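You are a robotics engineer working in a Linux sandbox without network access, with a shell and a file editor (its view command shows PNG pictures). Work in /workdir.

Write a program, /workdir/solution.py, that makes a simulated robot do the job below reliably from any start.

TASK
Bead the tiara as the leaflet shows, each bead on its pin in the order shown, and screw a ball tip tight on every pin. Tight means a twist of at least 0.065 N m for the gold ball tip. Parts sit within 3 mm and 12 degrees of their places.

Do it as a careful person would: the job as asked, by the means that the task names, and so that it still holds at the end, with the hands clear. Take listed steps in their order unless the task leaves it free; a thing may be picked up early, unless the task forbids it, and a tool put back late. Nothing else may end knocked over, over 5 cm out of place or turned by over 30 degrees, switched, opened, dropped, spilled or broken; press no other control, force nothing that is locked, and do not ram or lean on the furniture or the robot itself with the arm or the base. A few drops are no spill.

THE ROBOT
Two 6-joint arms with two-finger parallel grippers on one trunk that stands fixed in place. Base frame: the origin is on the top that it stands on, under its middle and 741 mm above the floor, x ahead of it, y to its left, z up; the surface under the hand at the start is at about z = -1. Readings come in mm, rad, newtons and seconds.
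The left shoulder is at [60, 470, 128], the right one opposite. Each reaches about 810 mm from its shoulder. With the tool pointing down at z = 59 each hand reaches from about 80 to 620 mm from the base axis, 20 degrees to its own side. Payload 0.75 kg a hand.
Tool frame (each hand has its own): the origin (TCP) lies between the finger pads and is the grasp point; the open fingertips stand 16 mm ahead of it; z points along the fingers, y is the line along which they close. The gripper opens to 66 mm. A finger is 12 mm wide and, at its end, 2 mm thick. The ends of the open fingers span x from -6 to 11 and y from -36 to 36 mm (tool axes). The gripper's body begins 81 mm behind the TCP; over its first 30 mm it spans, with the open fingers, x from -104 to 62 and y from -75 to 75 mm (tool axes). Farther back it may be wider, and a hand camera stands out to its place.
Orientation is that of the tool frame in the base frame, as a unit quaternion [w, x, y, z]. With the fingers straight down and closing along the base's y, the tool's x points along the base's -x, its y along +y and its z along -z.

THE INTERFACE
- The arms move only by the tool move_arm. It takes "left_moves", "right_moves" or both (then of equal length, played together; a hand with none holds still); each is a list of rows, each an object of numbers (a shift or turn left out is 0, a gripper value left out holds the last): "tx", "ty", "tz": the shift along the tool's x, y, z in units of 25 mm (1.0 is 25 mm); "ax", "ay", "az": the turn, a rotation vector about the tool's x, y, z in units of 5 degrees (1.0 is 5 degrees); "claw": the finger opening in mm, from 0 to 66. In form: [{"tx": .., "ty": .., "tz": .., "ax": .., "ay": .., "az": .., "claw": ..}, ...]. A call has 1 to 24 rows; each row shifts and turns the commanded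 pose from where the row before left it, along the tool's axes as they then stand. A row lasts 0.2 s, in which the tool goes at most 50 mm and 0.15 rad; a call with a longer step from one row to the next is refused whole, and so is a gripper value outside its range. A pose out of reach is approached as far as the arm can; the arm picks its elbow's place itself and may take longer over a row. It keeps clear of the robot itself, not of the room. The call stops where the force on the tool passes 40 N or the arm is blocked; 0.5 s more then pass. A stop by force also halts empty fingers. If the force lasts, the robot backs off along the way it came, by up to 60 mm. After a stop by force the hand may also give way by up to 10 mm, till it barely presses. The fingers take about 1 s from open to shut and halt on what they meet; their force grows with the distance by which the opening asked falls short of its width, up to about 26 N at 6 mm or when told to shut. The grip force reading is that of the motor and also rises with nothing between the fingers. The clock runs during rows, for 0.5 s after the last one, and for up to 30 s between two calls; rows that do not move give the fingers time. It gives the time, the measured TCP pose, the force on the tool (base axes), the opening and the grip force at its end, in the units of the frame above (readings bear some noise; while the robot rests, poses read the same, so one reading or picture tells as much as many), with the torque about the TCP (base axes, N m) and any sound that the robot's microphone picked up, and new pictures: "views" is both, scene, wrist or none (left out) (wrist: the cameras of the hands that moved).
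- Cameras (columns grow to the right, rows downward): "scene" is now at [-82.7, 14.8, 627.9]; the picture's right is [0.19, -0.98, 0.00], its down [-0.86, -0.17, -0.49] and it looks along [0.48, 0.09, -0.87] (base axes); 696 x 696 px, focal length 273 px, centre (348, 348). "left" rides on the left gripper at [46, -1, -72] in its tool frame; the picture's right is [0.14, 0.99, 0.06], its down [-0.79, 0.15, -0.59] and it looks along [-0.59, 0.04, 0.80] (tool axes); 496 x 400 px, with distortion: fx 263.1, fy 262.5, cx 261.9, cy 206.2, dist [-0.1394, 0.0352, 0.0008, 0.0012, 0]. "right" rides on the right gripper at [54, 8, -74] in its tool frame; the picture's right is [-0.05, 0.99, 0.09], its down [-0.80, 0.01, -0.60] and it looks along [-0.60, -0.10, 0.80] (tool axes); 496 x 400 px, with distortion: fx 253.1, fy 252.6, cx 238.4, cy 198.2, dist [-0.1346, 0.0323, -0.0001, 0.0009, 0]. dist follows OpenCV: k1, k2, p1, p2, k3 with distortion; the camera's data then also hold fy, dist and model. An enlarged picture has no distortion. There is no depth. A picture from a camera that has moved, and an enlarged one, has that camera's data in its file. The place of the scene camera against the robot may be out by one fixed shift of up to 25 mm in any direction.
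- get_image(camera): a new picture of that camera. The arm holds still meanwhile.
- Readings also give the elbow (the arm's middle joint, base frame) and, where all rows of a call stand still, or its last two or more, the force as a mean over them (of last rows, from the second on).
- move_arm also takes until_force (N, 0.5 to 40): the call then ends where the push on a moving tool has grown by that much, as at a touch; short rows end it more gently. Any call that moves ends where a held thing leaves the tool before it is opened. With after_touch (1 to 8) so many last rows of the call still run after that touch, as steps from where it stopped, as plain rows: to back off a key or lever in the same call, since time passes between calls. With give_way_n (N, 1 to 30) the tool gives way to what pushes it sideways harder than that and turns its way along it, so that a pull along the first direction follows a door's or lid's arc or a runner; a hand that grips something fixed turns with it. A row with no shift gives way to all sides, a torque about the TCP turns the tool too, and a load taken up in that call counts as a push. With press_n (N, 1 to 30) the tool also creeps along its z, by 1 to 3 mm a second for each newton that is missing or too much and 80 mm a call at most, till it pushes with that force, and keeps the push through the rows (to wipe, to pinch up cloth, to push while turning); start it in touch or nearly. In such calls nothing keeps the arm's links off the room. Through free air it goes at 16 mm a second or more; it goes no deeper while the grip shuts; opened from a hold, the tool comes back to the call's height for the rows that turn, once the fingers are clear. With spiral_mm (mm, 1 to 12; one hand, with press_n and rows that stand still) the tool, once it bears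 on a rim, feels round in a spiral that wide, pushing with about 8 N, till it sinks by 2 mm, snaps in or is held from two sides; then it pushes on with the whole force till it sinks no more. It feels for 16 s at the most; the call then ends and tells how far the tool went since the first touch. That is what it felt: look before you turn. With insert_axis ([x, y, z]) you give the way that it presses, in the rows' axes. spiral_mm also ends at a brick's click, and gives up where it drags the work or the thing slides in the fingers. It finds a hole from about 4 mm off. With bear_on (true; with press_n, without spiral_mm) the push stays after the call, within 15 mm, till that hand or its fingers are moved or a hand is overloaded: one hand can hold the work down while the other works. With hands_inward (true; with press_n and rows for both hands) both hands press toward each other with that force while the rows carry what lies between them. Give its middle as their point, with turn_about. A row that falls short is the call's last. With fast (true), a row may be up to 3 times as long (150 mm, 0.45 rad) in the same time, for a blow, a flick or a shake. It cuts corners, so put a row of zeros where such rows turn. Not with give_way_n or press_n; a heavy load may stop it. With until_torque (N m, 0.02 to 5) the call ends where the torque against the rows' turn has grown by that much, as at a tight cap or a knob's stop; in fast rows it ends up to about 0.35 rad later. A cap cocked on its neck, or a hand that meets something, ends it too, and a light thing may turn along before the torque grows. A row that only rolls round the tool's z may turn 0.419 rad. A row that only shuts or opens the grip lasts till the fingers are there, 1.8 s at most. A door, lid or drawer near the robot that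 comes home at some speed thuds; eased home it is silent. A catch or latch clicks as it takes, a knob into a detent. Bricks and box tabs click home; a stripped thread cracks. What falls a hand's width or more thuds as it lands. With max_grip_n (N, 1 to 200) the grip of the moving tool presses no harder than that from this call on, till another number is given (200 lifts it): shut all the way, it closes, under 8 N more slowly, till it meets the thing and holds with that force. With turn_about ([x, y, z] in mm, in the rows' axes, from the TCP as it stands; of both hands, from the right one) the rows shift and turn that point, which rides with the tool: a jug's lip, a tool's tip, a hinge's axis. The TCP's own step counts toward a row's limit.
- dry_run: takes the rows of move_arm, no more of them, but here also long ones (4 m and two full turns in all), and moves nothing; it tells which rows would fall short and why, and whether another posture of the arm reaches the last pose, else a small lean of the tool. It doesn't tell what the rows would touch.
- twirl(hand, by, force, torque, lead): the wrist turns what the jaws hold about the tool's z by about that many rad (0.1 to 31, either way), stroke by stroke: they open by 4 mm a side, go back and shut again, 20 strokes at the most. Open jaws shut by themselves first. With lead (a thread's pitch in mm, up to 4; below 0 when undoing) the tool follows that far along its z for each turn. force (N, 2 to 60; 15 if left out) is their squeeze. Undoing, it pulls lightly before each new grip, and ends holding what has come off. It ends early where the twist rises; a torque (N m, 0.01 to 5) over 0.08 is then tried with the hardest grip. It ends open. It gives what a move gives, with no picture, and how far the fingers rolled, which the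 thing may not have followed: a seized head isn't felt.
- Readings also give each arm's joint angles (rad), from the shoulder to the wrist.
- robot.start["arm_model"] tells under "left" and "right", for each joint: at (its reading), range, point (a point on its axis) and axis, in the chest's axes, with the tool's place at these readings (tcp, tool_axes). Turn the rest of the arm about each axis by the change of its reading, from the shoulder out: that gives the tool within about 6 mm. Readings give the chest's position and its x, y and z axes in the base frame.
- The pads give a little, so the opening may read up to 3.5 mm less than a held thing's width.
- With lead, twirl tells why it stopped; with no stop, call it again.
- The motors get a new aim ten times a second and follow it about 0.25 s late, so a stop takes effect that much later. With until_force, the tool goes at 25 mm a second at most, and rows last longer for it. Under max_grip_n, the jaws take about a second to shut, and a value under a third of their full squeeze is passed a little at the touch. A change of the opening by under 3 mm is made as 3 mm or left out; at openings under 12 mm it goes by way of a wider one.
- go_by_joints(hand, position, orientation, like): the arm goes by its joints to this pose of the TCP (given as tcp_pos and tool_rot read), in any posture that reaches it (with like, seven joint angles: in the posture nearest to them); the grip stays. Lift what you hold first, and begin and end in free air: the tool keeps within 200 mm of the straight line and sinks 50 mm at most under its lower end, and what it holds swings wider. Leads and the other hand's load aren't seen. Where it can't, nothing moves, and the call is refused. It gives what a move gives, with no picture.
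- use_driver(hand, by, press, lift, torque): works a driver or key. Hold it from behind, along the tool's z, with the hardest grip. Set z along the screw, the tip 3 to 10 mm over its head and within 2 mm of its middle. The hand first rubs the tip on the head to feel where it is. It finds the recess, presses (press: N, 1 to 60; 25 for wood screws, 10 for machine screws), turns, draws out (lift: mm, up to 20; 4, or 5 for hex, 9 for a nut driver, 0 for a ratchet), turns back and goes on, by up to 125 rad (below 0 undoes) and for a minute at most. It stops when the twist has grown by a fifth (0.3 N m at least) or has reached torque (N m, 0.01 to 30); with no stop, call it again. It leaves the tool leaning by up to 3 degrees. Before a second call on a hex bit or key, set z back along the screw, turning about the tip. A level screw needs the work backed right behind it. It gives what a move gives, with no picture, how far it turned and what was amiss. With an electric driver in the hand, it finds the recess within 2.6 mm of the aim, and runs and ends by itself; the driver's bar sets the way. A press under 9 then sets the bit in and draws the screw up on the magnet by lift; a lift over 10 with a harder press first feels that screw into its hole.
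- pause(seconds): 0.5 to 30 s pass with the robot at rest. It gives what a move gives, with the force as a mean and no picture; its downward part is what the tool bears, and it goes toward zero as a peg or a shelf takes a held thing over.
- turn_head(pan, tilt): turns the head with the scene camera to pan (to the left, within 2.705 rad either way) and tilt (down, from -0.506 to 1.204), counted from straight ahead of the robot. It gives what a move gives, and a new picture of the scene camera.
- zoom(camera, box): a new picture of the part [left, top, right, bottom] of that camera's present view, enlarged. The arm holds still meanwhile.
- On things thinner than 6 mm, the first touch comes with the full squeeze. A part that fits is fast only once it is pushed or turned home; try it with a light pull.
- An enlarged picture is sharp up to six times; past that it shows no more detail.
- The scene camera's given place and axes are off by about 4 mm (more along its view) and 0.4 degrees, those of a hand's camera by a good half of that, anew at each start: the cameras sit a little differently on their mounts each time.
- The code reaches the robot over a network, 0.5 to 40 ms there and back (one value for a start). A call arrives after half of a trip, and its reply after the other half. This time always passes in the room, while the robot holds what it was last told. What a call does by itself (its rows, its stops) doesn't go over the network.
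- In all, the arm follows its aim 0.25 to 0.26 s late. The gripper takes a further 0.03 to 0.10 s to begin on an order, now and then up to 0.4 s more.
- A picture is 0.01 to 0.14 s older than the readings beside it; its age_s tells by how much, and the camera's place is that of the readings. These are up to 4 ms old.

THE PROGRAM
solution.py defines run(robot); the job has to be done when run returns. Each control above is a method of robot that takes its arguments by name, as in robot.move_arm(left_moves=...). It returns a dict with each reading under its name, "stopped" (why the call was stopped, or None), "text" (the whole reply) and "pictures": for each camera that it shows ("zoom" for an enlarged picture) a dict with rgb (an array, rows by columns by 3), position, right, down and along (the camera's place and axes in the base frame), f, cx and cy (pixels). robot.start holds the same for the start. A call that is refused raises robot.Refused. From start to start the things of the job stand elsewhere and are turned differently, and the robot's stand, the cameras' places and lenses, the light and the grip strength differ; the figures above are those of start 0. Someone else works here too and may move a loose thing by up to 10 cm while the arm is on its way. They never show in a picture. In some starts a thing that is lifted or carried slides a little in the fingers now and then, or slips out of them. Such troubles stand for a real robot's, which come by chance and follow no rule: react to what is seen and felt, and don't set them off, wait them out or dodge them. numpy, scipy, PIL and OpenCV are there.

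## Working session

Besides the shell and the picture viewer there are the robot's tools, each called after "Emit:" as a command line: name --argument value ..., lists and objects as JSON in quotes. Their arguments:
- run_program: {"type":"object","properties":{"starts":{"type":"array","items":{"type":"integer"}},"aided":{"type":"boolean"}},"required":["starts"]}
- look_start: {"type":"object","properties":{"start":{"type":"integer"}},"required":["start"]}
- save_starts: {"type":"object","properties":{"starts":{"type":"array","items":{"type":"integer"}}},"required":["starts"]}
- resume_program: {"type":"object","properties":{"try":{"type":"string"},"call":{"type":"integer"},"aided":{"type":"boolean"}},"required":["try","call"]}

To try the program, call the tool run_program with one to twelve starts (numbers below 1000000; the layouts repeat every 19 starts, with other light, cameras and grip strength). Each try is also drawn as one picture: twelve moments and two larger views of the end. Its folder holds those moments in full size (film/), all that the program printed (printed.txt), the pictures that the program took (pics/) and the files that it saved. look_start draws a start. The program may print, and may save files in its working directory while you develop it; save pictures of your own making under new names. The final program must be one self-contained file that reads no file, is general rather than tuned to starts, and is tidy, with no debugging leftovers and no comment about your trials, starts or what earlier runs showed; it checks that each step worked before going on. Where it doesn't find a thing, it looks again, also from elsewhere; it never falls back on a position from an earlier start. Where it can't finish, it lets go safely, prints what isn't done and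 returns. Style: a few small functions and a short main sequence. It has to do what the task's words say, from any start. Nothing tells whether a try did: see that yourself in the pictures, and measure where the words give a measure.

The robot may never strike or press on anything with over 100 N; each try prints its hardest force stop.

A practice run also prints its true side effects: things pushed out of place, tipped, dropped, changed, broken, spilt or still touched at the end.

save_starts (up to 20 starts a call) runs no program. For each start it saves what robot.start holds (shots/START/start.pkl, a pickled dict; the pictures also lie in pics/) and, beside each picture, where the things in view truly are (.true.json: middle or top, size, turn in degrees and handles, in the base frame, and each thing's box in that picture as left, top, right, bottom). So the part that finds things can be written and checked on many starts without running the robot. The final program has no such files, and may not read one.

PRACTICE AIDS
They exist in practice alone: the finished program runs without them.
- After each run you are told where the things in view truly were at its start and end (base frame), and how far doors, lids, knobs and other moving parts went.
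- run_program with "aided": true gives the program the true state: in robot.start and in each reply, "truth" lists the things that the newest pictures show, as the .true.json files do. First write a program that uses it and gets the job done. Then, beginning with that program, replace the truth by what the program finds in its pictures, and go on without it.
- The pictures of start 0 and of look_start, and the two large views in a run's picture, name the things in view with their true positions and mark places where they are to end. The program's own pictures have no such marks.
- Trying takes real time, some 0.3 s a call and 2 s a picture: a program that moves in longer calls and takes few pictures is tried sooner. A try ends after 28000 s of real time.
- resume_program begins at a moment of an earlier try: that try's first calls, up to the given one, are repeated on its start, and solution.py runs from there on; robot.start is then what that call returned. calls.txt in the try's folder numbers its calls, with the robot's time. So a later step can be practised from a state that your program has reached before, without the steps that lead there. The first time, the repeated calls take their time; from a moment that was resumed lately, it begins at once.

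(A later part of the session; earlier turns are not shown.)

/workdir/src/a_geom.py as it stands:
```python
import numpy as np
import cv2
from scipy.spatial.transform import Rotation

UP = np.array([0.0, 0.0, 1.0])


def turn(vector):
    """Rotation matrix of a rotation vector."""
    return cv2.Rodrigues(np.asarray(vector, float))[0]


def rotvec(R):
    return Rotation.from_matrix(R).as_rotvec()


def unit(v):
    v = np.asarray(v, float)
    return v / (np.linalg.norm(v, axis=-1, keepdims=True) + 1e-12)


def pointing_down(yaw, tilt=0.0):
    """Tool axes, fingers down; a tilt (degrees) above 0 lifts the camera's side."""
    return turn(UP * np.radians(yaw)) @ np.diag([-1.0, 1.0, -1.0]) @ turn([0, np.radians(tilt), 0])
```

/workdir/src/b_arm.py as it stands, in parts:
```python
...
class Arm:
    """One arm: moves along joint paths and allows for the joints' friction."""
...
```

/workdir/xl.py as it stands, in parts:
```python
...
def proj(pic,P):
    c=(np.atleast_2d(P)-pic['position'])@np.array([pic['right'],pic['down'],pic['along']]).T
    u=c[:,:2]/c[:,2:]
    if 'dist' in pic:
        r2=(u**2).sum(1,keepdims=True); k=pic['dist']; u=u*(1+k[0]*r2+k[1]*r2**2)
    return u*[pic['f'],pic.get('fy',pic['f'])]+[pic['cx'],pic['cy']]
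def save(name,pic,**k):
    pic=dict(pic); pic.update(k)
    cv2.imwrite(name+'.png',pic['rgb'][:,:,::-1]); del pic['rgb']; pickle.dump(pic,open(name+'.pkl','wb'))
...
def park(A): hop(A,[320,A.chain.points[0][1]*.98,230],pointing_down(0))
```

View /workdir/pics/a.png

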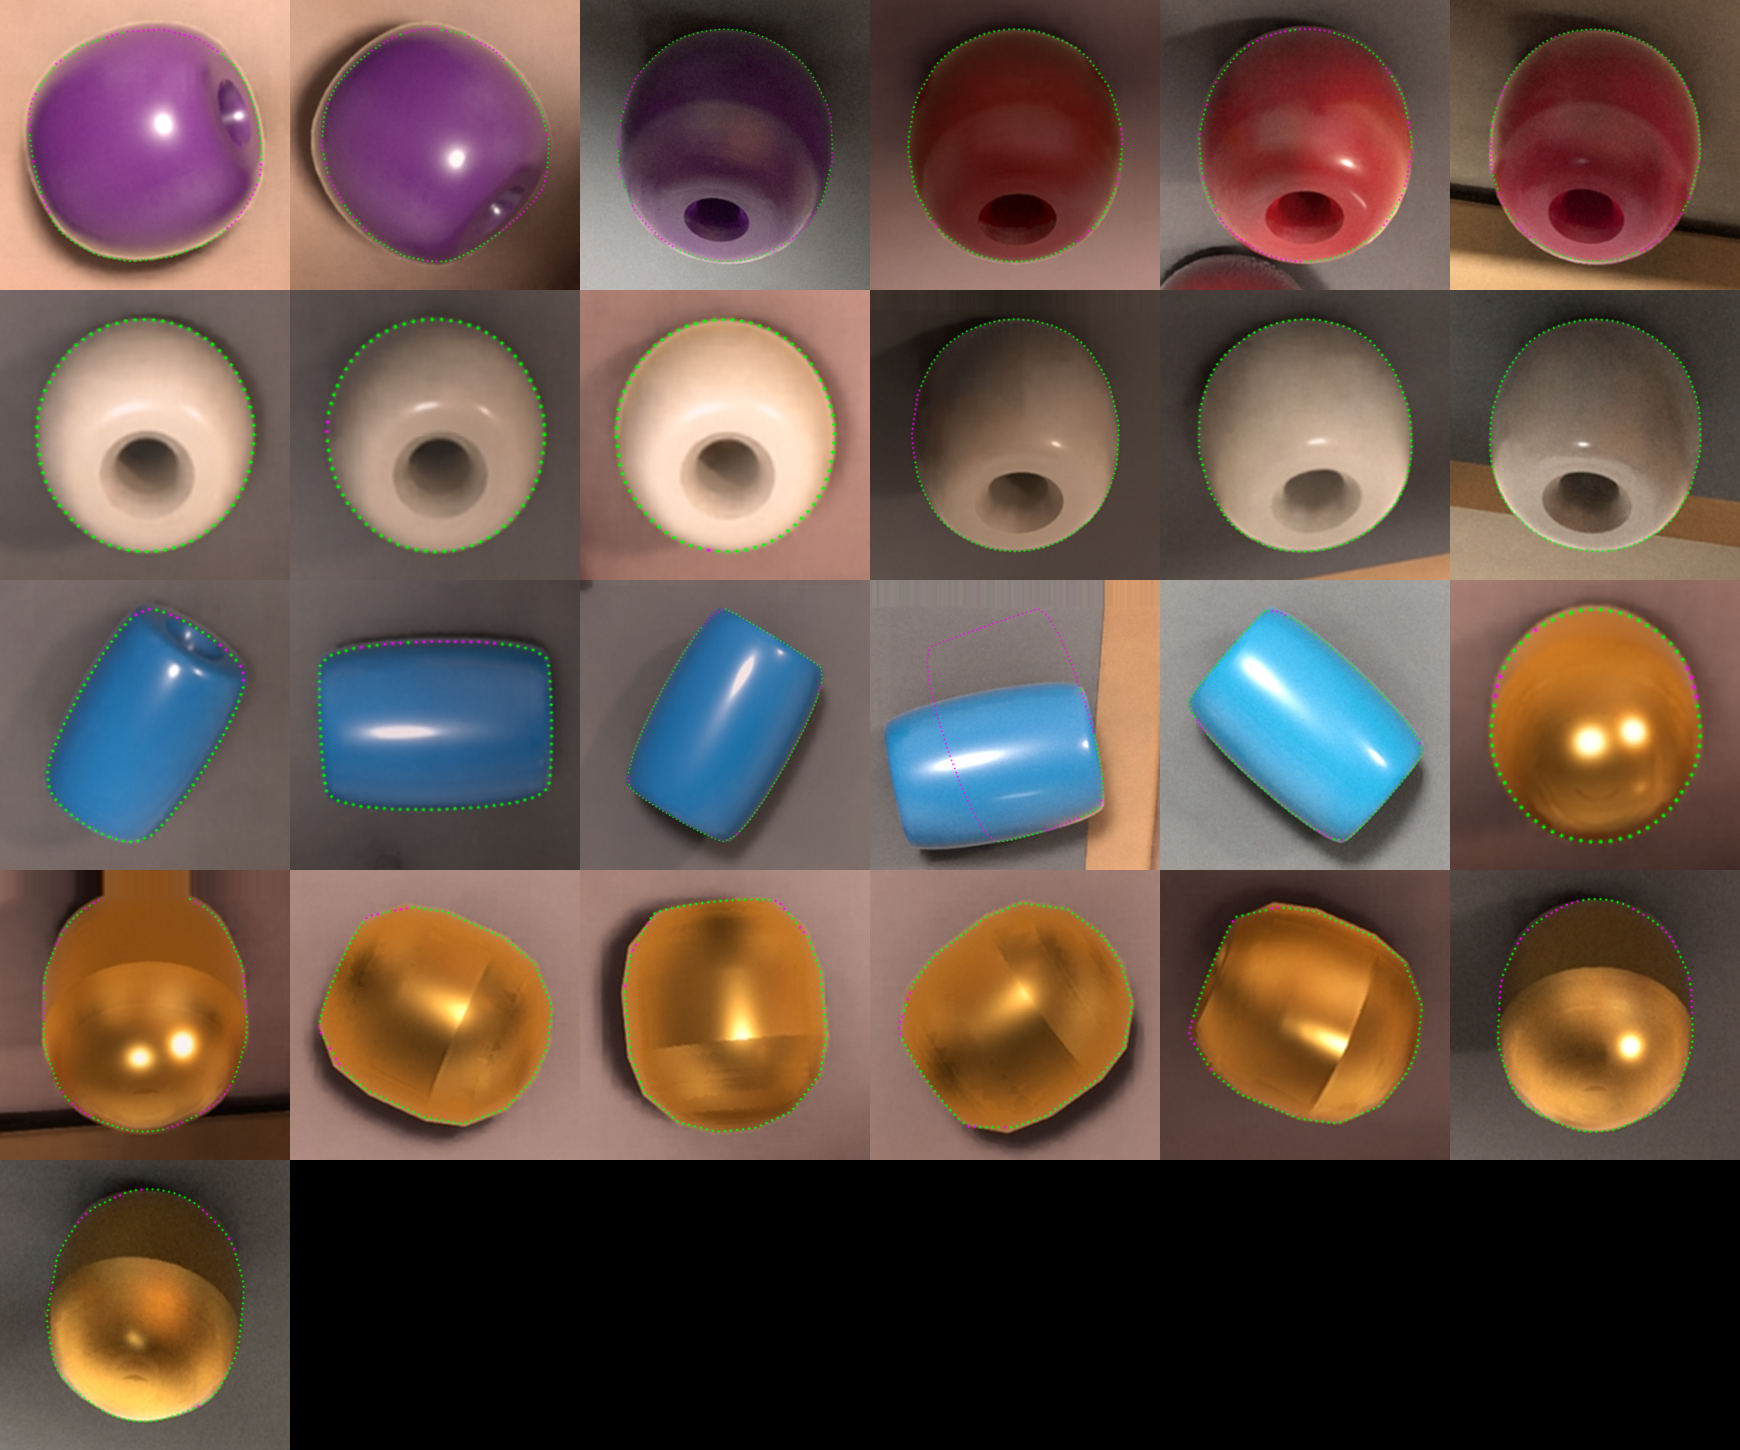

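```bash
cd /workdir && cat > e11.py <<'EOF'
def run(robot):
    arms=[Arm(robot,s) for s in('left','right')]
    for A in arms: park(A)
    r=robot.turn_head(pan=0,tilt=1.1); cam=r['pictures']['scene']; save('wide',cam)
    T={}
    def z(P,rad):
        u=proj(cam,np.array(P,float))[0]; w=rad*cam['f']/((np.array(P)-cam['position'])@cam['along'])
        r=robot.zoom(camera='scene',box=[float(x) for x in (u[0]-w,u[1]-w,u[0]+w,u[1]+w)])
        for t in r['truth']: T[(t['name'],tuple(t['centre']))]=t
        return r['pictures']['zoom']
    for i,(x,y) in enumerate([(x,y) for x in(110,360) for y in(-280,10,300)]): save(f'tile{i}',z([x,y,0],165))
    save('mid',z([400,15,60],380))
    pickle.dump(list(T.values()),open('T.pkl','wb'))
    robot.turn_head(pan=2.5,tilt=-.5)
EOF
cat src/a_geom.py src/b_arm.py src/c_view.py xl.py e11.py > solution.py
```

```text
(no output)
```

Emit:
run_program --starts '[19,20,21,22]' --aided true

```text
start 19: the program ran to its end; ended at 11 s after 11 calls; force stops 0; side effects: none; picture: runs/013_start19/film.png
truly, at the start (base frame, mm): large purple bead middle [419.0, -142.0, 20.0], turned -102.0 degrees; white bead middle [57.0, 62.0, 6.0], turned 97.0 degrees; red bead middle [259.0, -202.0, 18.0], turned -107.0 degrees; long blue bead middle [401.0, 284.0, 17.0], turned -77.0 degrees; red bead middle [230.0, 42.0, 18.0], turned -126.0 degrees; white bead middle [327.0, 133.0, 17.0], turned -171.0 degrees; red bead middle [298.0, -212.0, 18.0], turned -147.0 degrees; white bead middle [205.0, 304.0, 17.0], turned -139.0 degrees; long blue bead middle [207.0, -105.0, 5.0], turned -49.0 degrees; long blue bead middle [182.0, 106.0, 6.0], turned -7.0 degrees; gold ball tip middle [304.0, -175.0, 18.0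], turned -179.0 degrees; gold ball tip middle [466.0, -72.0, 18.0], turned 76.0 degrees; gold ball tip middle [417.0, -26.0, 18.0], turned -106.0 degrees; gold ball tip middle [463.0, -128.0, 18.0], turned 53.0 degrees; gold ball tip middle [432.0, 249.0, 18.0], turned -116.0 degrees; yellow bead middle [341.0, -196.0, 17.0], turned -84.0 degrees
truly, at the end (base frame, mm): large purple bead middle [419.0, -142.0, 20.0], turned -102.0 degrees; white bead middle [57.0, 62.0, 6.0], turned 97.0 degrees; red bead middle [259.0, -202.0, 18.0], turned -107.0 degrees; long blue bead middle [401.0, 284.0, 17.0], turned -77.0 degrees; red bead middle [230.0, 42.0, 18.0], turned -126.0 degrees; white bead middle [327.0, 133.0, 17.0], turned -171.0 degrees; red bead middle [298.0, -212.0, 18.0], turned -147.0 degrees; white bead middle [205.0, 304.0, 17.0], turned -139.0 degrees; long blue bead middle [207.0, -105.0, 5.0], turned -49.0 degrees; long blue bead middle [182.0, 106.0, 6.0], turned -7.0 degrees; gold ball tip middle [304.0, -175.0, 18.0], turned -179.0 degrees; gold ball tip middle [466.0, -72.0, 18.0], turned 76.0 degrees; gold ball tip middle [417.0, -26.0, 18.0], turned -106.0 degrees; gold ball tip middle [463.0, -128.0, 18.0], turned 53.0 degrees; gold ball tip middle [432.0, 249.0, 18.0], turned -116.0 degrees; green bead middle [234.0, 272.0, 18.0], turned -84.0 degrees

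start 20: the program ran to its end; ended at 11 s after 11 calls; force stops 0; side effects: none; picture: runs/013_start20/film.png
truly, at the start (base frame, mm): large purple bead middle [165.0, -76.0, 0.0], turned 35.0 degrees; red bead middle [339.0, -224.0, -1.0], turned 33.0 degrees; long blue bead middle [337.0, 237.0, 8.0], turned 61.0 degrees; red bead middle [174.0, 24.0, -1.0], turned 167.0 degrees; white bead middle [361.0, 178.0, 8.0], turned 135.0 degrees; red bead middle [373.0, -147.0, 9.0], turned 104.0 degrees; white bead middle [264.0, 381.0, -3.0], turned -177.0 degrees; long blue bead middle [191.0, 216.0, 8.0], turned -5.0 degrees; long blue bead middle [220.0, -70.0, 8.0], turned -90.0 degrees; gold ball tip middle [247.0, 236.0, 9.0], turned -25.0 degrees; gold ball tip middle [426.0, 33.0, -2.0], turned 114.0 degrees; gold ball tip middle [224.0, 73.0, 9.0], turned -95.0 degrees; yellow bead middle [302.0, -126.0, 8.0], turned -84.0 degrees; tiara band middle [300.0, 101.0, 45.0], turned -84.0 degrees; tiara bead board middle [292.0, 100.0, 2.0], turned -84.0 degrees; green bead middle [196.0, 316.0, 9.0], turned -84.0 degrees
truly, at the end (base frame, mm): large purple bead middle [165.0, -76.0, 0.0], turned 35.0 degrees; white bead middle [201.0, 278.0, 8.0], turned 62.0 degrees; red bead middle [339.0, -224.0, -1.0], turned 33.0 degrees; long blue bead middle [337.0, 237.0, 8.0], turned 61.0 degrees; red bead middle [174.0, 24.0, -1.0], turned 167.0 degrees; white bead middle [361.0, 178.0, 8.0], turned 135.0 degrees; red bead middle [373.0, -147.0, 9.0], turned 104.0 degrees; white bead middle [264.0, 381.0, -3.0], turned -177.0 degrees; long blue bead middle [191.0, 216.0, 8.0], turned -5.0 degrees; long blue bead middle [220.0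, -70.0, 8.0], turned -90.0 degrees; gold ball tip middle [247.0, 236.0, 9.0], turned -25.0 degrees; gold ball tip middle [190.0, -215.0, -3.0], turned -40.0 degrees; gold ball tip middle [148.0, 207.0, -2.0], turned 13.0 degrees; gold ball tip middle [426.0, 33.0, -2.0], turned 114.0 degrees; gold ball tip middle [224.0, 73.0, 9.0], turned -95.0 degrees; green bead middle [196.0, 316.0, 9.0], turned -84.0 degrees

start 21: the program ran to its end; ended at 10 s after 11 calls; force stops 0; side effects: none; picture: runs/013_start21/film.png
truly, at the start (base frame, mm): large purple bead middle [62.0, -97.0, 9.0], turned -174.0 degrees; white bead middle [27.0, 117.0, 6.0], turned -127.0 degrees; red bead middle [72.0, -165.0, 8.0], turned 4.0 degrees; long blue bead middle [147.0, -4.0, 18.0], turned -27.0 degrees; red bead middle [247.0, 85.0, 19.0], turned 115.0 degrees; white bead middle [349.0, 230.0, 17.0], turned 153.0 degrees; red bead middle [159.0, -296.0, 8.0], turned 158.0 degrees; white bead middle [266.0, 314.0, 6.0], turned 136.0 degrees; long blue bead middle [353.0, 148.0, 18.0], turned 43.0 degrees; long blue bead middle [218.0, -156.0, 18.0], turned 1.0 degrees; gold ball tip middle [185.0, -111.0, 18.0], turned 33.0 degrees; gold ball tip middle [89.0, 23.0, 7.0], turned -13.0 degrees; gold ball tip middle [298.0, 171.0, 18.0], turned 84.0 degrees; gold ball tip middle [341.0, -107.0, 6.0], turned 97.0 degrees; gold ball tip middle [195.0, 254.0, 18.0], turned -68.0 degrees; tiara band middle [230.0, -10.0, 57.0], turned -96.0 degrees
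truly, at the end (base frame, mm): large purple bead middle [62.0, -97.0, 9.0], turned -174.0 degrees; red bead middle [72.0, -165.0, 8.0], turned 4.0 degrees; long blue bead middle [147.0, -4.0, 18.0], turned -27.0 degrees; red bead middle [247.0, 85.0, 19.0], turned 115.0 degrees; white bead middle [349.0, 230.0, 17.0], turned 153.0 degrees; red bead middle [159.0, -296.0, 8.0], turned 158.0 degrees; white bead middle [266.0, 314.0, 6.0], turned 136.0 degrees; long blue bead middle [353.0, 148.0, 18.0], turned 43.0 degrees; long blue bead middle [218.0, -156.0, 18.0], turned 1.0 degrees; gold ball tip middle [185.0, -111.0, 18.0], turned 33.0 degrees; gold ball tip middle [89.0, 23.0, 7.0], turned -13.0 degrees; gold ball tip middle [298.0, 171.0, 18.0], turned 84.0 degrees; gold ball tip middle [341.0, -107.0, 6.0], turned 97.0 degrees; gold ball tip middle [195.0, 254.0, 18.0], turned -68.0 degrees; yellow bead middle [181.0, -243.0, 17.0], turned -96.0 degrees; green bead middle [171.0, 235.0, 19.0], turned -96.0 degrees

start 22: the program ran to its end; ended at 10 s after 11 calls; force stops 0; side effects: none; picture: runs/013_start22/film.png
truly, at the start (base frame, mm): large purple bead middle [109.0, -334.0, 10.0], turned 14.0 degrees; white bead middle [317.0, -268.0, 18.0], turned 68.0 degrees; red bead middle [260.0, 246.0, 20.0], turned 150.0 degrees; long blue bead middle [78.0, 129.0, 7.0], turned -127.0 degrees; red bead middle [69.0, -159.0, 8.0], turned -1.0 degrees; white bead middle [345.0, -127.0, 18.0], turned 99.0 degrees; red bead middle [291.0, 238.0, 20.0], turned -155.0 degrees; white bead middle [242.0, -245.0, 18.0], turned -111.0 degrees; long blue bead middle [128.0, -164.0, 18.0], turned 131.0 degrees; long blue bead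 middle [199.0, 257.0, 18.0], turned 11.0 degrees; gold ball tip middle [189.0, 82.0, 19.0], turned 53.0 degrees; gold ball tip middle [102.0, -221.0, 19.0], turned 138.0 degrees; gold ball tip middle [338.0, 203.0, 19.0], turned 50.0 degrees; gold ball tip middle [73.0, -269.0, 8.0], turned -80.0 degrees; gold ball tip middle [246.0, 202.0, 19.0], turned 164.0 degrees; tiara leaflet middle [512.0, -30.0, 132.0], turned -88.0 degrees
truly, at the end (base frame, mm): white bead middle [317.0, -268.0, 18.0], turned 68.0 degrees; red bead middle [260.0, 246.0, 20.0], turned 150.0 degrees; long blue bead middle [78.0, 129.0, 7.0], turned -127.0 degrees; red bead middle [69.0, -159.0, 8.0], turned -1.0 degrees; white bead middle [345.0, -127.0, 18.0], turned 99.0 degrees; red bead middle [291.0, 238.0, 20.0], turned -155.0 degrees; white bead middle [242.0, -245.0, 18.0], turned -111.0 degrees; long blue bead middle [128.0, -164.0, 18.0], turned 131.0 degrees; long blue bead middle [199.0, 257.0, 18.0], turned 11.0 degrees; gold ball tip middle [189.0, 82.0, 19.0], turned 53.0 degrees; gold ball tip middle [102.0, -221.0, 19.0], turned 138.0 degrees; gold ball tip middle [338.0, 203.0, 19.0], turned 50.0 degrees; gold ball tip middle [73.0, -269.0, 8.0], turned -80.0 degrees; gold ball tip middle [246.0, 202.0, 19.0], turned 164.0 degrees; yellow bead middle [208.0, -267.0, 18.0], turned -93.0 degrees; green bead middle [175.0, 229.0, 20.0], turned -93.0 degrees
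```

Emit:
run_program --starts '[23,24,25,26,27,28,29,30]' --aided true

```text
start 23: the program ran to its end; ended at 11 s after 11 calls; force stops 0; side effects: none; picture: runs/014_start23/film.png
truly, at the start (base frame, mm): large purple bead middle [434.0, 167.0, 14.0], turned 123.0 degrees; white bead middle [183.0, -7.0, 0.0], turned -31.0 degrees; red bead middle [313.0, 135.0, 13.0], turned 75.0 degrees; long blue bead middle [330.0, -131.0, 12.0], turned -7.0 degrees; red bead middle [457.0, 289.0, 13.0], turned -55.0 degrees; white bead middle [269.0, 208.0, 11.0], turned 142.0 degrees; red bead middle [372.0, 282.0, 13.0], turned -157.0 degrees; white bead middle [447.0, 68.0, 11.0], turned -60.0 degrees; long blue bead middle [292.0, -246.0, 12.0], turned -171.0 degrees; long blue bead middle [197.0, 36.0, 0.0], turned 106.0 degrees; gold ball tip middle [207.0, -190.0, 12.0], turned -37.0 degrees; gold ball tip middle [231.0, 41.0, 12.0], turned 116.0 degrees; gold ball tip middle [210.0, 237.0, 1.0], turned -29.0 degrees; gold ball tip middle [328.0, 179.0, 12.0], turned -158.0 degrees; gold ball tip middle [245.0, 0.0, 12.0], turned -106.0 degrees; tiara band middle [343.0, 25.0, 51.0], turned -97.0 degrees
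truly, at the end (base frame, mm): large purple bead middle [434.0, 167.0, 14.0], turned 123.0 degrees; white bead middle [183.0, -7.0, 0.0], turned -31.0 degrees; red bead middle [313.0, 135.0, 13.0], turned 75.0 degrees; long blue bead middle [330.0, -131.0, 12.0], turned -7.0 degrees; red bead middle [457.0, 289.0, 13.0], turned -55.0 degrees; white bead middle [269.0, 208.0, 11.0], turned 142.0 degrees; red bead middle [372.0, 282.0, 13.0], turned -157.0 degrees; white bead middle [447.0, 68.0, 11.0], turned -60.0 degrees; long blue bead middle [292.0, -246.0, 12.0], turned -171.0 degrees; long blue bead middle [197.0, 36.0, 0.0], turned 106.0 degrees; gold ball tip middle [207.0, -190.0, 12.0], turned -37.0 degrees; gold ball tip middle [231.0, 41.0, 12.0], turned 116.0 degrees; gold ball tip middle [210.0, 237.0, 1.0], turned -29.0 degrees; gold ball tip middle [328.0, 179.0, 12.0], turned -158.0 degrees; gold ball tip middle [245.0, 0.0, 12.0], turned -106.0 degrees; green bead middle [286.0, 275.0, 13.0], turned -97.0 degrees

start 24: the program ran to its end; ended at 11 s after 11 calls; force stops 0; side effects: none; picture: runs/014_start24/film.png
truly, at the start (base frame, mm): large purple bead middle [352.0, -242.0, 16.0], turned -153.0 degrees; white bead middle [170.0, 36.0, 1.0], turned -155.0 degrees; red bead middle [281.0, -195.0, 15.0], turned -60.0 degrees; long blue bead middle [211.0, -92.0, 13.0], turned 152.0 degrees; red bead middle [326.0, 313.0, 15.0], turned -124.0 degrees; white bead middle [203.0, -18.0, 13.0], turned 77.0 degrees; red bead middle [142.0, 145.0, 3.0], turned 24.0 degrees; white bead middle [371.0, 298.0, 13.0], turned 49.0 degrees; long blue bead middle [341.0, -82.0, 13.0], turned -126.0 degrees; long blue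 bead middle [375.0, 241.0, 13.0], turned 135.0 degrees; gold ball tip middle [237.0, 211.0, 14.0], turned -129.0 degrees; gold ball tip middle [425.0, -216.0, 14.0], turned -105.0 degrees; gold ball tip middle [188.0, -54.0, 2.0], turned -78.0 degrees; gold ball tip middle [181.0, 141.0, 14.0], turned -27.0 degrees; gold ball tip middle [267.0, -62.0, 14.0], turned 150.0 degrees; yellow bead middle [332.0, -205.0, 13.0], turned -83.0 degrees
truly, at the end (base frame, mm): large purple bead middle [352.0, -242.0, 16.0], turned -153.0 degrees; white bead middle [170.0, 36.0, 1.0], turned -155.0 degrees; red bead middle [281.0, -195.0, 15.0], turned -60.0 degrees; long blue bead middle [211.0, -92.0, 13.0], turned 152.0 degrees; red bead middle [326.0, 313.0, 15.0], turned -124.0 degrees; white bead middle [203.0, -18.0, 13.0], turned 77.0 degrees; red bead middle [142.0, 145.0, 3.0], turned 24.0 degrees; white bead middle [371.0, 298.0, 13.0], turned 49.0 degrees; long blue bead middle [341.0, -82.0, 13.0], turned -126.0 degrees; long blue bead middle [375.0, 241.0, 13.0], turned 135.0 degrees; gold ball tip middle [237.0, 211.0, 14.0], turned -129.0 degrees; gold ball tip middle [425.0, -216.0, 14.0], turned -105.0 degrees; gold ball tip middle [188.0, -54.0, 2.0], turned -78.0 degrees; gold ball tip middle [181.0, 141.0, 14.0], turned -27.0 degrees; gold ball tip middle [267.0, -62.0, 14.0], turned 150.0 degrees; green bead middle [208.0, 288.0, 15.0], turned -83.0 degrees

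start 25: the program ran to its end; ended at 11 s after 11 calls; force stops 0; side effects: none; picture: runs/014_start25/film.png
truly, at the start (base frame, mm): large purple bead middle [163.0, 71.0, 4.0], turned -83.0 degrees; white bead middle [434.0, 203.0, 12.0], turned -115.0 degrees; red bead middle [176.0, -134.0, 2.0], turned -147.0 degrees; long blue bead middle [317.0, 255.0, 12.0], turned -157.0 degrees; red bead middle [205.0, -238.0, 13.0], turned 2.0 degrees; white bead middle [315.0, 85.0, 12.0], turned -177.0 degrees; red bead middle [200.0, 269.0, 13.0], turned 94.0 degrees; white bead middle [415.0, 28.0, 12.0], turned 68.0 degrees; long blue bead middle [438.0, -56.0, 12.0], turned 148.0 degrees; long blue bead middle [220.0, -92.0, 12.0], turned 163.0 degrees; gold ball tip middle [297.0, 132.0, 13.0], turned -1.0 degrees; gold ball tip middle [380.0, -249.0, 13.0], turned 156.0 degrees; gold ball tip middle [365.0, 88.0, 13.0], turned 10.0 degrees; gold ball tip middle [253.0, -301.0, 13.0], turned -137.0 degrees; gold ball tip middle [196.0, 9.0, 13.0], turned 73.0 degrees; tiara band middle [325.0, -11.0, 52.0], turned -90.0 degrees
truly, at the end (base frame, mm): large purple bead middle [163.0, 71.0, 4.0], turned -83.0 degrees; white bead middle [434.0, 203.0, 12.0], turned -115.0 degrees; red bead middle [176.0, -134.0, 2.0], turned -147.0 degrees; long blue bead middle [317.0, 255.0, 12.0], turned -157.0 degrees; red bead middle [205.0, -238.0, 13.0], turned 2.0 degrees; white bead middle [315.0, 85.0, 12.0], turned -177.0 degrees; red bead middle [200.0, 269.0, 13.0], turned 94.0 degrees; white bead middle [415.0, 28.0, 12.0], turned 68.0 degrees; long blue bead middle [438.0, -56.0, 12.0], turned 148.0 degrees; long blue bead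 middle [220.0, -92.0, 12.0], turned 163.0 degrees; gold ball tip middle [297.0, 132.0, 13.0], turned -1.0 degrees; gold ball tip middle [380.0, -249.0, 13.0], turned 156.0 degrees; gold ball tip middle [365.0, 88.0, 13.0], turned 10.0 degrees; gold ball tip middle [253.0, -301.0, 13.0], turned -137.0 degrees; gold ball tip middle [196.0, 9.0, 13.0], turned 73.0 degrees; yellow bead middle [300.0, -256.0, 12.0], turned -90.0 degrees

start 26: the program ran to its end; ended at 10 s after 11 calls; force stops 0; side effects: none; picture: runs/014_start26/film.png
truly, at the start (base frame, mm): large purple bead middle [182.0, 174.0, 10.0], turned -50.0 degrees; white bead middle [304.0, 219.0, 7.0], turned 25.0 degrees; red bead middle [86.0, 156.0, -2.0], turned 174.0 degrees; long blue bead middle [123.0, -19.0, 7.0], turned -68.0 degrees; red bead middle [305.0, -222.0, 8.0], turned 36.0 degrees; white bead middle [16.0, 97.0, -3.0], turned 42.0 degrees; red bead middle [81.0, -124.0, -2.0], turned -100.0 degrees; white bead middle [321.0, 272.0, 7.0], turned 10.0 degrees; long blue bead middle [335.0, 134.0, -3.0], turned 68.0 degrees; long blue bead middle [285.0, 245.0, 7.0], turned -31.0 degrees; gold ball tip middle [322.0, -90.0, 8.0], turned -22.0 degrees; gold ball tip middle [169.0, -262.0, -2.0], turned -89.0 degrees; gold ball tip middle [181.0, -74.0, 8.0], turned 30.0 degrees; gold ball tip middle [254.0, -243.0, -2.0], turned 115.0 degrees; gold ball tip middle [288.0, 178.0, 8.0], turned 75.0 degrees; tiara leaflet middle [465.0, 18.0, 123.0], turned -86.0 degrees
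truly, at the end (base frame, mm): large purple bead middle [182.0, 174.0, 10.0], turned -50.0 degrees; white bead middle [304.0, 219.0, 7.0], turned 25.0 degrees; red bead middle [86.0, 156.0, -2.0], turned 174.0 degrees; long blue bead middle [123.0, -19.0, 7.0], turned -68.0 degrees; red bead middle [305.0, -222.0, 8.0], turned 36.0 degrees; red bead middle [81.0, -124.0, -2.0], turned -100.0 degrees; white bead middle [321.0, 272.0, 7.0], turned 10.0 degrees; long blue bead middle [335.0, 134.0, -3.0], turned 68.0 degrees; long blue bead middle [285.0, 245.0, 7.0], turned -31.0 degrees; gold ball tip middle [322.0, -90.0, 8.0], turned -22.0 degrees; gold ball tip middle [169.0, -262.0, -2.0], turned -89.0 degrees; gold ball tip middle [181.0, -74.0, 8.0], turned 30.0 degrees; gold ball tip middle [254.0, -243.0, -2.0], turned 115.0 degrees; gold ball tip middle [288.0, 178.0, 8.0], turned 75.0 degrees; green bead middle [140.0, 251.0, 8.0], turned -89.0 degrees; yellow bead middle [204.0, -186.0, 7.0], turned -89.0 degrees

start 27: the program ran to its end; ended at 11 s after 11 calls; force stops 0; side effects: none; picture: runs/014_start27/film.png
truly, at the start (base frame, mm): large purple bead middle [404.0, 148.0, 18.0], turned -79.0 degrees; white bead middle [265.0, 270.0, 15.0], turned -173.0 degrees; red bead middle [386.0, 266.0, 17.0], turned -151.0 degrees; long blue bead middle [230.0, -3.0, 16.0], turned -139.0 degrees; red bead middle [363.0, 166.0, 17.0], turned 159.0 degrees; white bead middle [186.0, 286.0, 15.0], turned 15.0 degrees; red bead middle [212.0, -169.0, 17.0], turned 157.0 degrees; white bead middle [389.0, -220.0, 15.0], turned -42.0 degrees; long blue bead middle [203.0, 80.0, 16.0], turned 135.0 degrees; long blue bead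 middle [156.0, -104.0, 4.0], turned 8.0 degrees; gold ball tip middle [236.0, -105.0, 16.0], turned -169.0 degrees; gold ball tip middle [410.0, -189.0, 16.0], turned -135.0 degrees; gold ball tip middle [186.0, -36.0, 16.0], turned 90.0 degrees; gold ball tip middle [403.0, 92.0, 16.0], turned -174.0 degrees; gold ball tip middle [366.0, 221.0, 16.0], turned -49.0 degrees; tiara band middle [305.0, 33.0, 54.0], turned -90.0 degrees
truly, at the end (base frame, mm): large purple bead middle [404.0, 148.0, 18.0], turned -79.0 degrees; white bead middle [265.0, 270.0, 15.0], turned -173.0 degrees; red bead middle [386.0, 266.0, 17.0], turned -151.0 degrees; long blue bead middle [230.0, -3.0, 16.0], turned -139.0 degrees; red bead middle [363.0, 166.0, 17.0], turned 159.0 degrees; white bead middle [186.0, 286.0, 15.0], turned 15.0 degrees; red bead middle [212.0, -169.0, 17.0], turned 157.0 degrees; white bead middle [389.0, -220.0, 15.0], turned -42.0 degrees; long blue bead middle [203.0, 80.0, 16.0], turned 135.0 degrees; long blue bead middle [156.0, -104.0, 4.0], turned 8.0 degrees; gold ball tip middle [236.0, -105.0, 16.0], turned -169.0 degrees; gold ball tip middle [410.0, -189.0, 16.0], turned -135.0 degrees; gold ball tip middle [186.0, -36.0, 16.0], turned 90.0 degrees; gold ball tip middle [403.0, 92.0, 16.0], turned -174.0 degrees; gold ball tip middle [366.0, 221.0, 16.0], turned -49.0 degrees; green bead middle [224.0, 267.0, 17.0], turned -90.0 degrees

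start 28: the program ran to its end; ended at 10 s after 11 calls; force stops 0; side effects: none; picture: runs/014_start28/film.png
truly, at the start (base frame, mm): large purple bead middle [158.0, -33.0, 15.0], turned 158.0 degrees; white bead middle [342.0, 71.0, 12.0], turned -37.0 degrees; red bead middle [344.0, -186.0, 13.0], turned -175.0 degrees; long blue bead middle [144.0, -167.0, 12.0], turned 173.0 degrees; red bead middle [275.0, 46.0, 13.0], turned -91.0 degrees; white bead middle [365.0, -122.0, 12.0], turned 41.0 degrees; red bead middle [273.0, -321.0, 13.0], turned -84.0 degrees; white bead middle [308.0, 37.0, 12.0], turned -63.0 degrees; long blue bead middle [336.0, -307.0, 12.0], turned 124.0 degrees; long blue bead middle [395.0, 81.0, 12.0], turned -154.0 degrees; gold ball tip middle [280.0, -163.0, 13.0], turned 28.0 degrees; gold ball tip middle [298.0, -261.0, 13.0], turned -137.0 degrees; gold ball tip middle [197.0, -37.0, 13.0], turned 10.0 degrees; gold ball tip middle [319.0, 88.0, 13.0], turned -127.0 degrees; gold ball tip middle [136.0, 143.0, 2.0], turned -62.0 degrees; tiara band middle [278.0, -67.0, 52.0], turned -93.0 degrees
truly, at the end (base frame, mm): large purple bead middle [158.0, -33.0, 15.0], turned 158.0 degrees; white bead middle [342.0, 71.0, 12.0], turned -37.0 degrees; red bead middle [344.0, -186.0, 13.0], turned -175.0 degrees; long blue bead middle [144.0, -167.0, 12.0], turned 173.0 degrees; red bead middle [275.0, 46.0, 13.0], turned -91.0 degrees; white bead middle [365.0, -122.0, 12.0], turned 41.0 degrees; red bead middle [273.0, -321.0, 13.0], turned -84.0 degrees; white bead middle [308.0, 37.0, 12.0], turned -63.0 degrees; long blue bead middle [336.0, -307.0, 12.0], turned 124.0 degrees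; long blue bead middle [395.0, 81.0, 12.0], turned -154.0 degrees; gold ball tip middle [280.0, -163.0, 13.0], turned 28.0 degrees; gold ball tip middle [298.0, -261.0, 13.0], turned -137.0 degrees; gold ball tip middle [197.0, -37.0, 13.0], turned 10.0 degrees; gold ball tip middle [319.0, 88.0, 13.0], turned -127.0 degrees; gold ball tip middle [136.0, 143.0, 2.0], turned -62.0 degrees; yellow bead middle [241.0, -307.0, 12.0], turned -93.0 degrees

start 29: the program ran to its end; ended at 11 s after 11 calls; force stops 0; side effects: none; picture: runs/014_start29/film.png
truly, at the start (base frame, mm): large purple bead middle [412.0, -115.0, 10.0], turned 171.0 degrees; white bead middle [83.0, 73.0, -3.0], turned -150.0 degrees; red bead middle [323.0, -276.0, -2.0], turned -173.0 degrees; long blue bead middle [251.0, 100.0, 7.0], turned -5.0 degrees; red bead middle [280.0, -247.0, 8.0], turned 80.0 degrees; white bead middle [391.0, 121.0, 7.0], turned 101.0 degrees; red bead middle [418.0, -212.0, 8.0], turned -111.0 degrees; white bead middle [187.0, -25.0, 7.0], turned 130.0 degrees; long blue bead middle [353.0, -133.0, 7.0], turned 160.0 degrees; long blue bead middle [381.0, 213.0, 7.0], turned -41.0 degrees; gold ball tip middle [246.0, 293.0, -2.0], turned -33.0 degrees; gold ball tip middle [411.0, -67.0, 8.0], turned 84.0 degrees; gold ball tip middle [207.0, -43.0, 8.0], turned -37.0 degrees; gold ball tip middle [207.0, 82.0, 8.0], turned 107.0 degrees; gold ball tip middle [311.0, 305.0, -2.0], turned 78.0 degrees; yellow bead middle [304.0, -221.0, 7.0], turned -84.0 degrees
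truly, at the end (base frame, mm): large purple bead middle [412.0, -115.0, 10.0], turned 171.0 degrees; white bead middle [83.0, 73.0, -3.0], turned -150.0 degrees; red bead middle [323.0, -276.0, -2.0], turned -173.0 degrees; long blue bead middle [251.0, 100.0, 7.0], turned -5.0 degrees; red bead middle [280.0, -247.0, 8.0], turned 80.0 degrees; white bead middle [391.0, 121.0, 7.0], turned 101.0 degrees; red bead middle [418.0, -212.0, 8.0], turned -111.0 degrees; white bead middle [187.0, -25.0, 7.0], turned 130.0 degrees; long blue bead middle [353.0, -133.0, 7.0], turned 160.0 degrees; long blue bead middle [381.0, 213.0, 7.0], turned -41.0 degrees; gold ball tip middle [246.0, 293.0, -2.0], turned -33.0 degrees; gold ball tip middle [411.0, -67.0, 8.0], turned 84.0 degrees; gold ball tip middle [207.0, -43.0, 8.0], turned -37.0 degrees; gold ball tip middle [207.0, 82.0, 8.0], turned 107.0 degrees; gold ball tip middle [311.0, 305.0, -2.0], turned 78.0 degrees; yellow bead middle [304.0, -221.0, 7.0], turned -84.0 degrees

start 30: the program ran to its end; ended at 11 s after 11 calls; force stops 0; side effects: none; picture: runs/014_start30/film.png
truly, at the start (base frame, mm): large purple bead middle [195.0, 159.0, 17.0], turned -164.0 degrees; white bead middle [98.0, 52.0, 3.0], turned 34.0 degrees; red bead middle [110.0, 123.0, 5.0], turned 111.0 degrees; long blue bead middle [157.0, 66.0, 14.0], turned -68.0 degrees; red bead middle [94.0, -146.0, 4.0], turned -42.0 degrees; white bead middle [340.0, 95.0, 14.0], turned 150.0 degrees; red bead middle [209.0, -292.0, 4.0], turned 167.0 degrees; white bead middle [223.0, 207.0, 14.0], turned -167.0 degrees; long blue bead middle [117.0, -96.0, 3.0], turned -50.0 degrees; long blue bead middle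 [100.0, 140.0, 3.0], turned -172.0 degrees; gold ball tip middle [288.0, 188.0, 15.0], turned -59.0 degrees; gold ball tip middle [207.0, -221.0, 15.0], turned 100.0 degrees; gold ball tip middle [155.0, -76.0, 15.0], turned 48.0 degrees; gold ball tip middle [109.0, -235.0, 4.0], turned -75.0 degrees; gold ball tip middle [160.0, 150.0, 15.0], turned 158.0 degrees; yellow bead middle [251.0, -222.0, 14.0], turned -88.0 degrees
truly, at the end (base frame, mm): large purple bead middle [195.0, 159.0, 17.0], turned -164.0 degrees; white bead middle [98.0, 52.0, 3.0], turned 34.0 degrees; red bead middle [110.0, 123.0, 5.0], turned 111.0 degrees; long blue bead middle [157.0, 66.0, 14.0], turned -68.0 degrees; red bead middle [94.0, -146.0, 4.0], turned -42.0 degrees; white bead middle [340.0, 95.0, 14.0], turned 150.0 degrees; red bead middle [209.0, -292.0, 4.0], turned 167.0 degrees; white bead middle [223.0, 207.0, 14.0], turned -167.0 degrees; long blue bead middle [117.0, -96.0, 3.0], turned -50.0 degrees; long blue bead middle [100.0, 140.0, 3.0], turned -172.0 degrees; gold ball tip middle [288.0, 188.0, 15.0], turned -59.0 degrees; gold ball tip middle [207.0, -221.0, 15.0], turned 100.0 degrees; gold ball tip middle [155.0, -76.0, 15.0], turned 48.0 degrees; gold ball tip middle [109.0, -235.0, 4.0], turned -75.0 degrees; gold ball tip middle [160.0, 150.0, 15.0], turned 158.0 degrees; yellow bead middle [251.0, -222.0, 14.0], turned -88.0 degrees
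```

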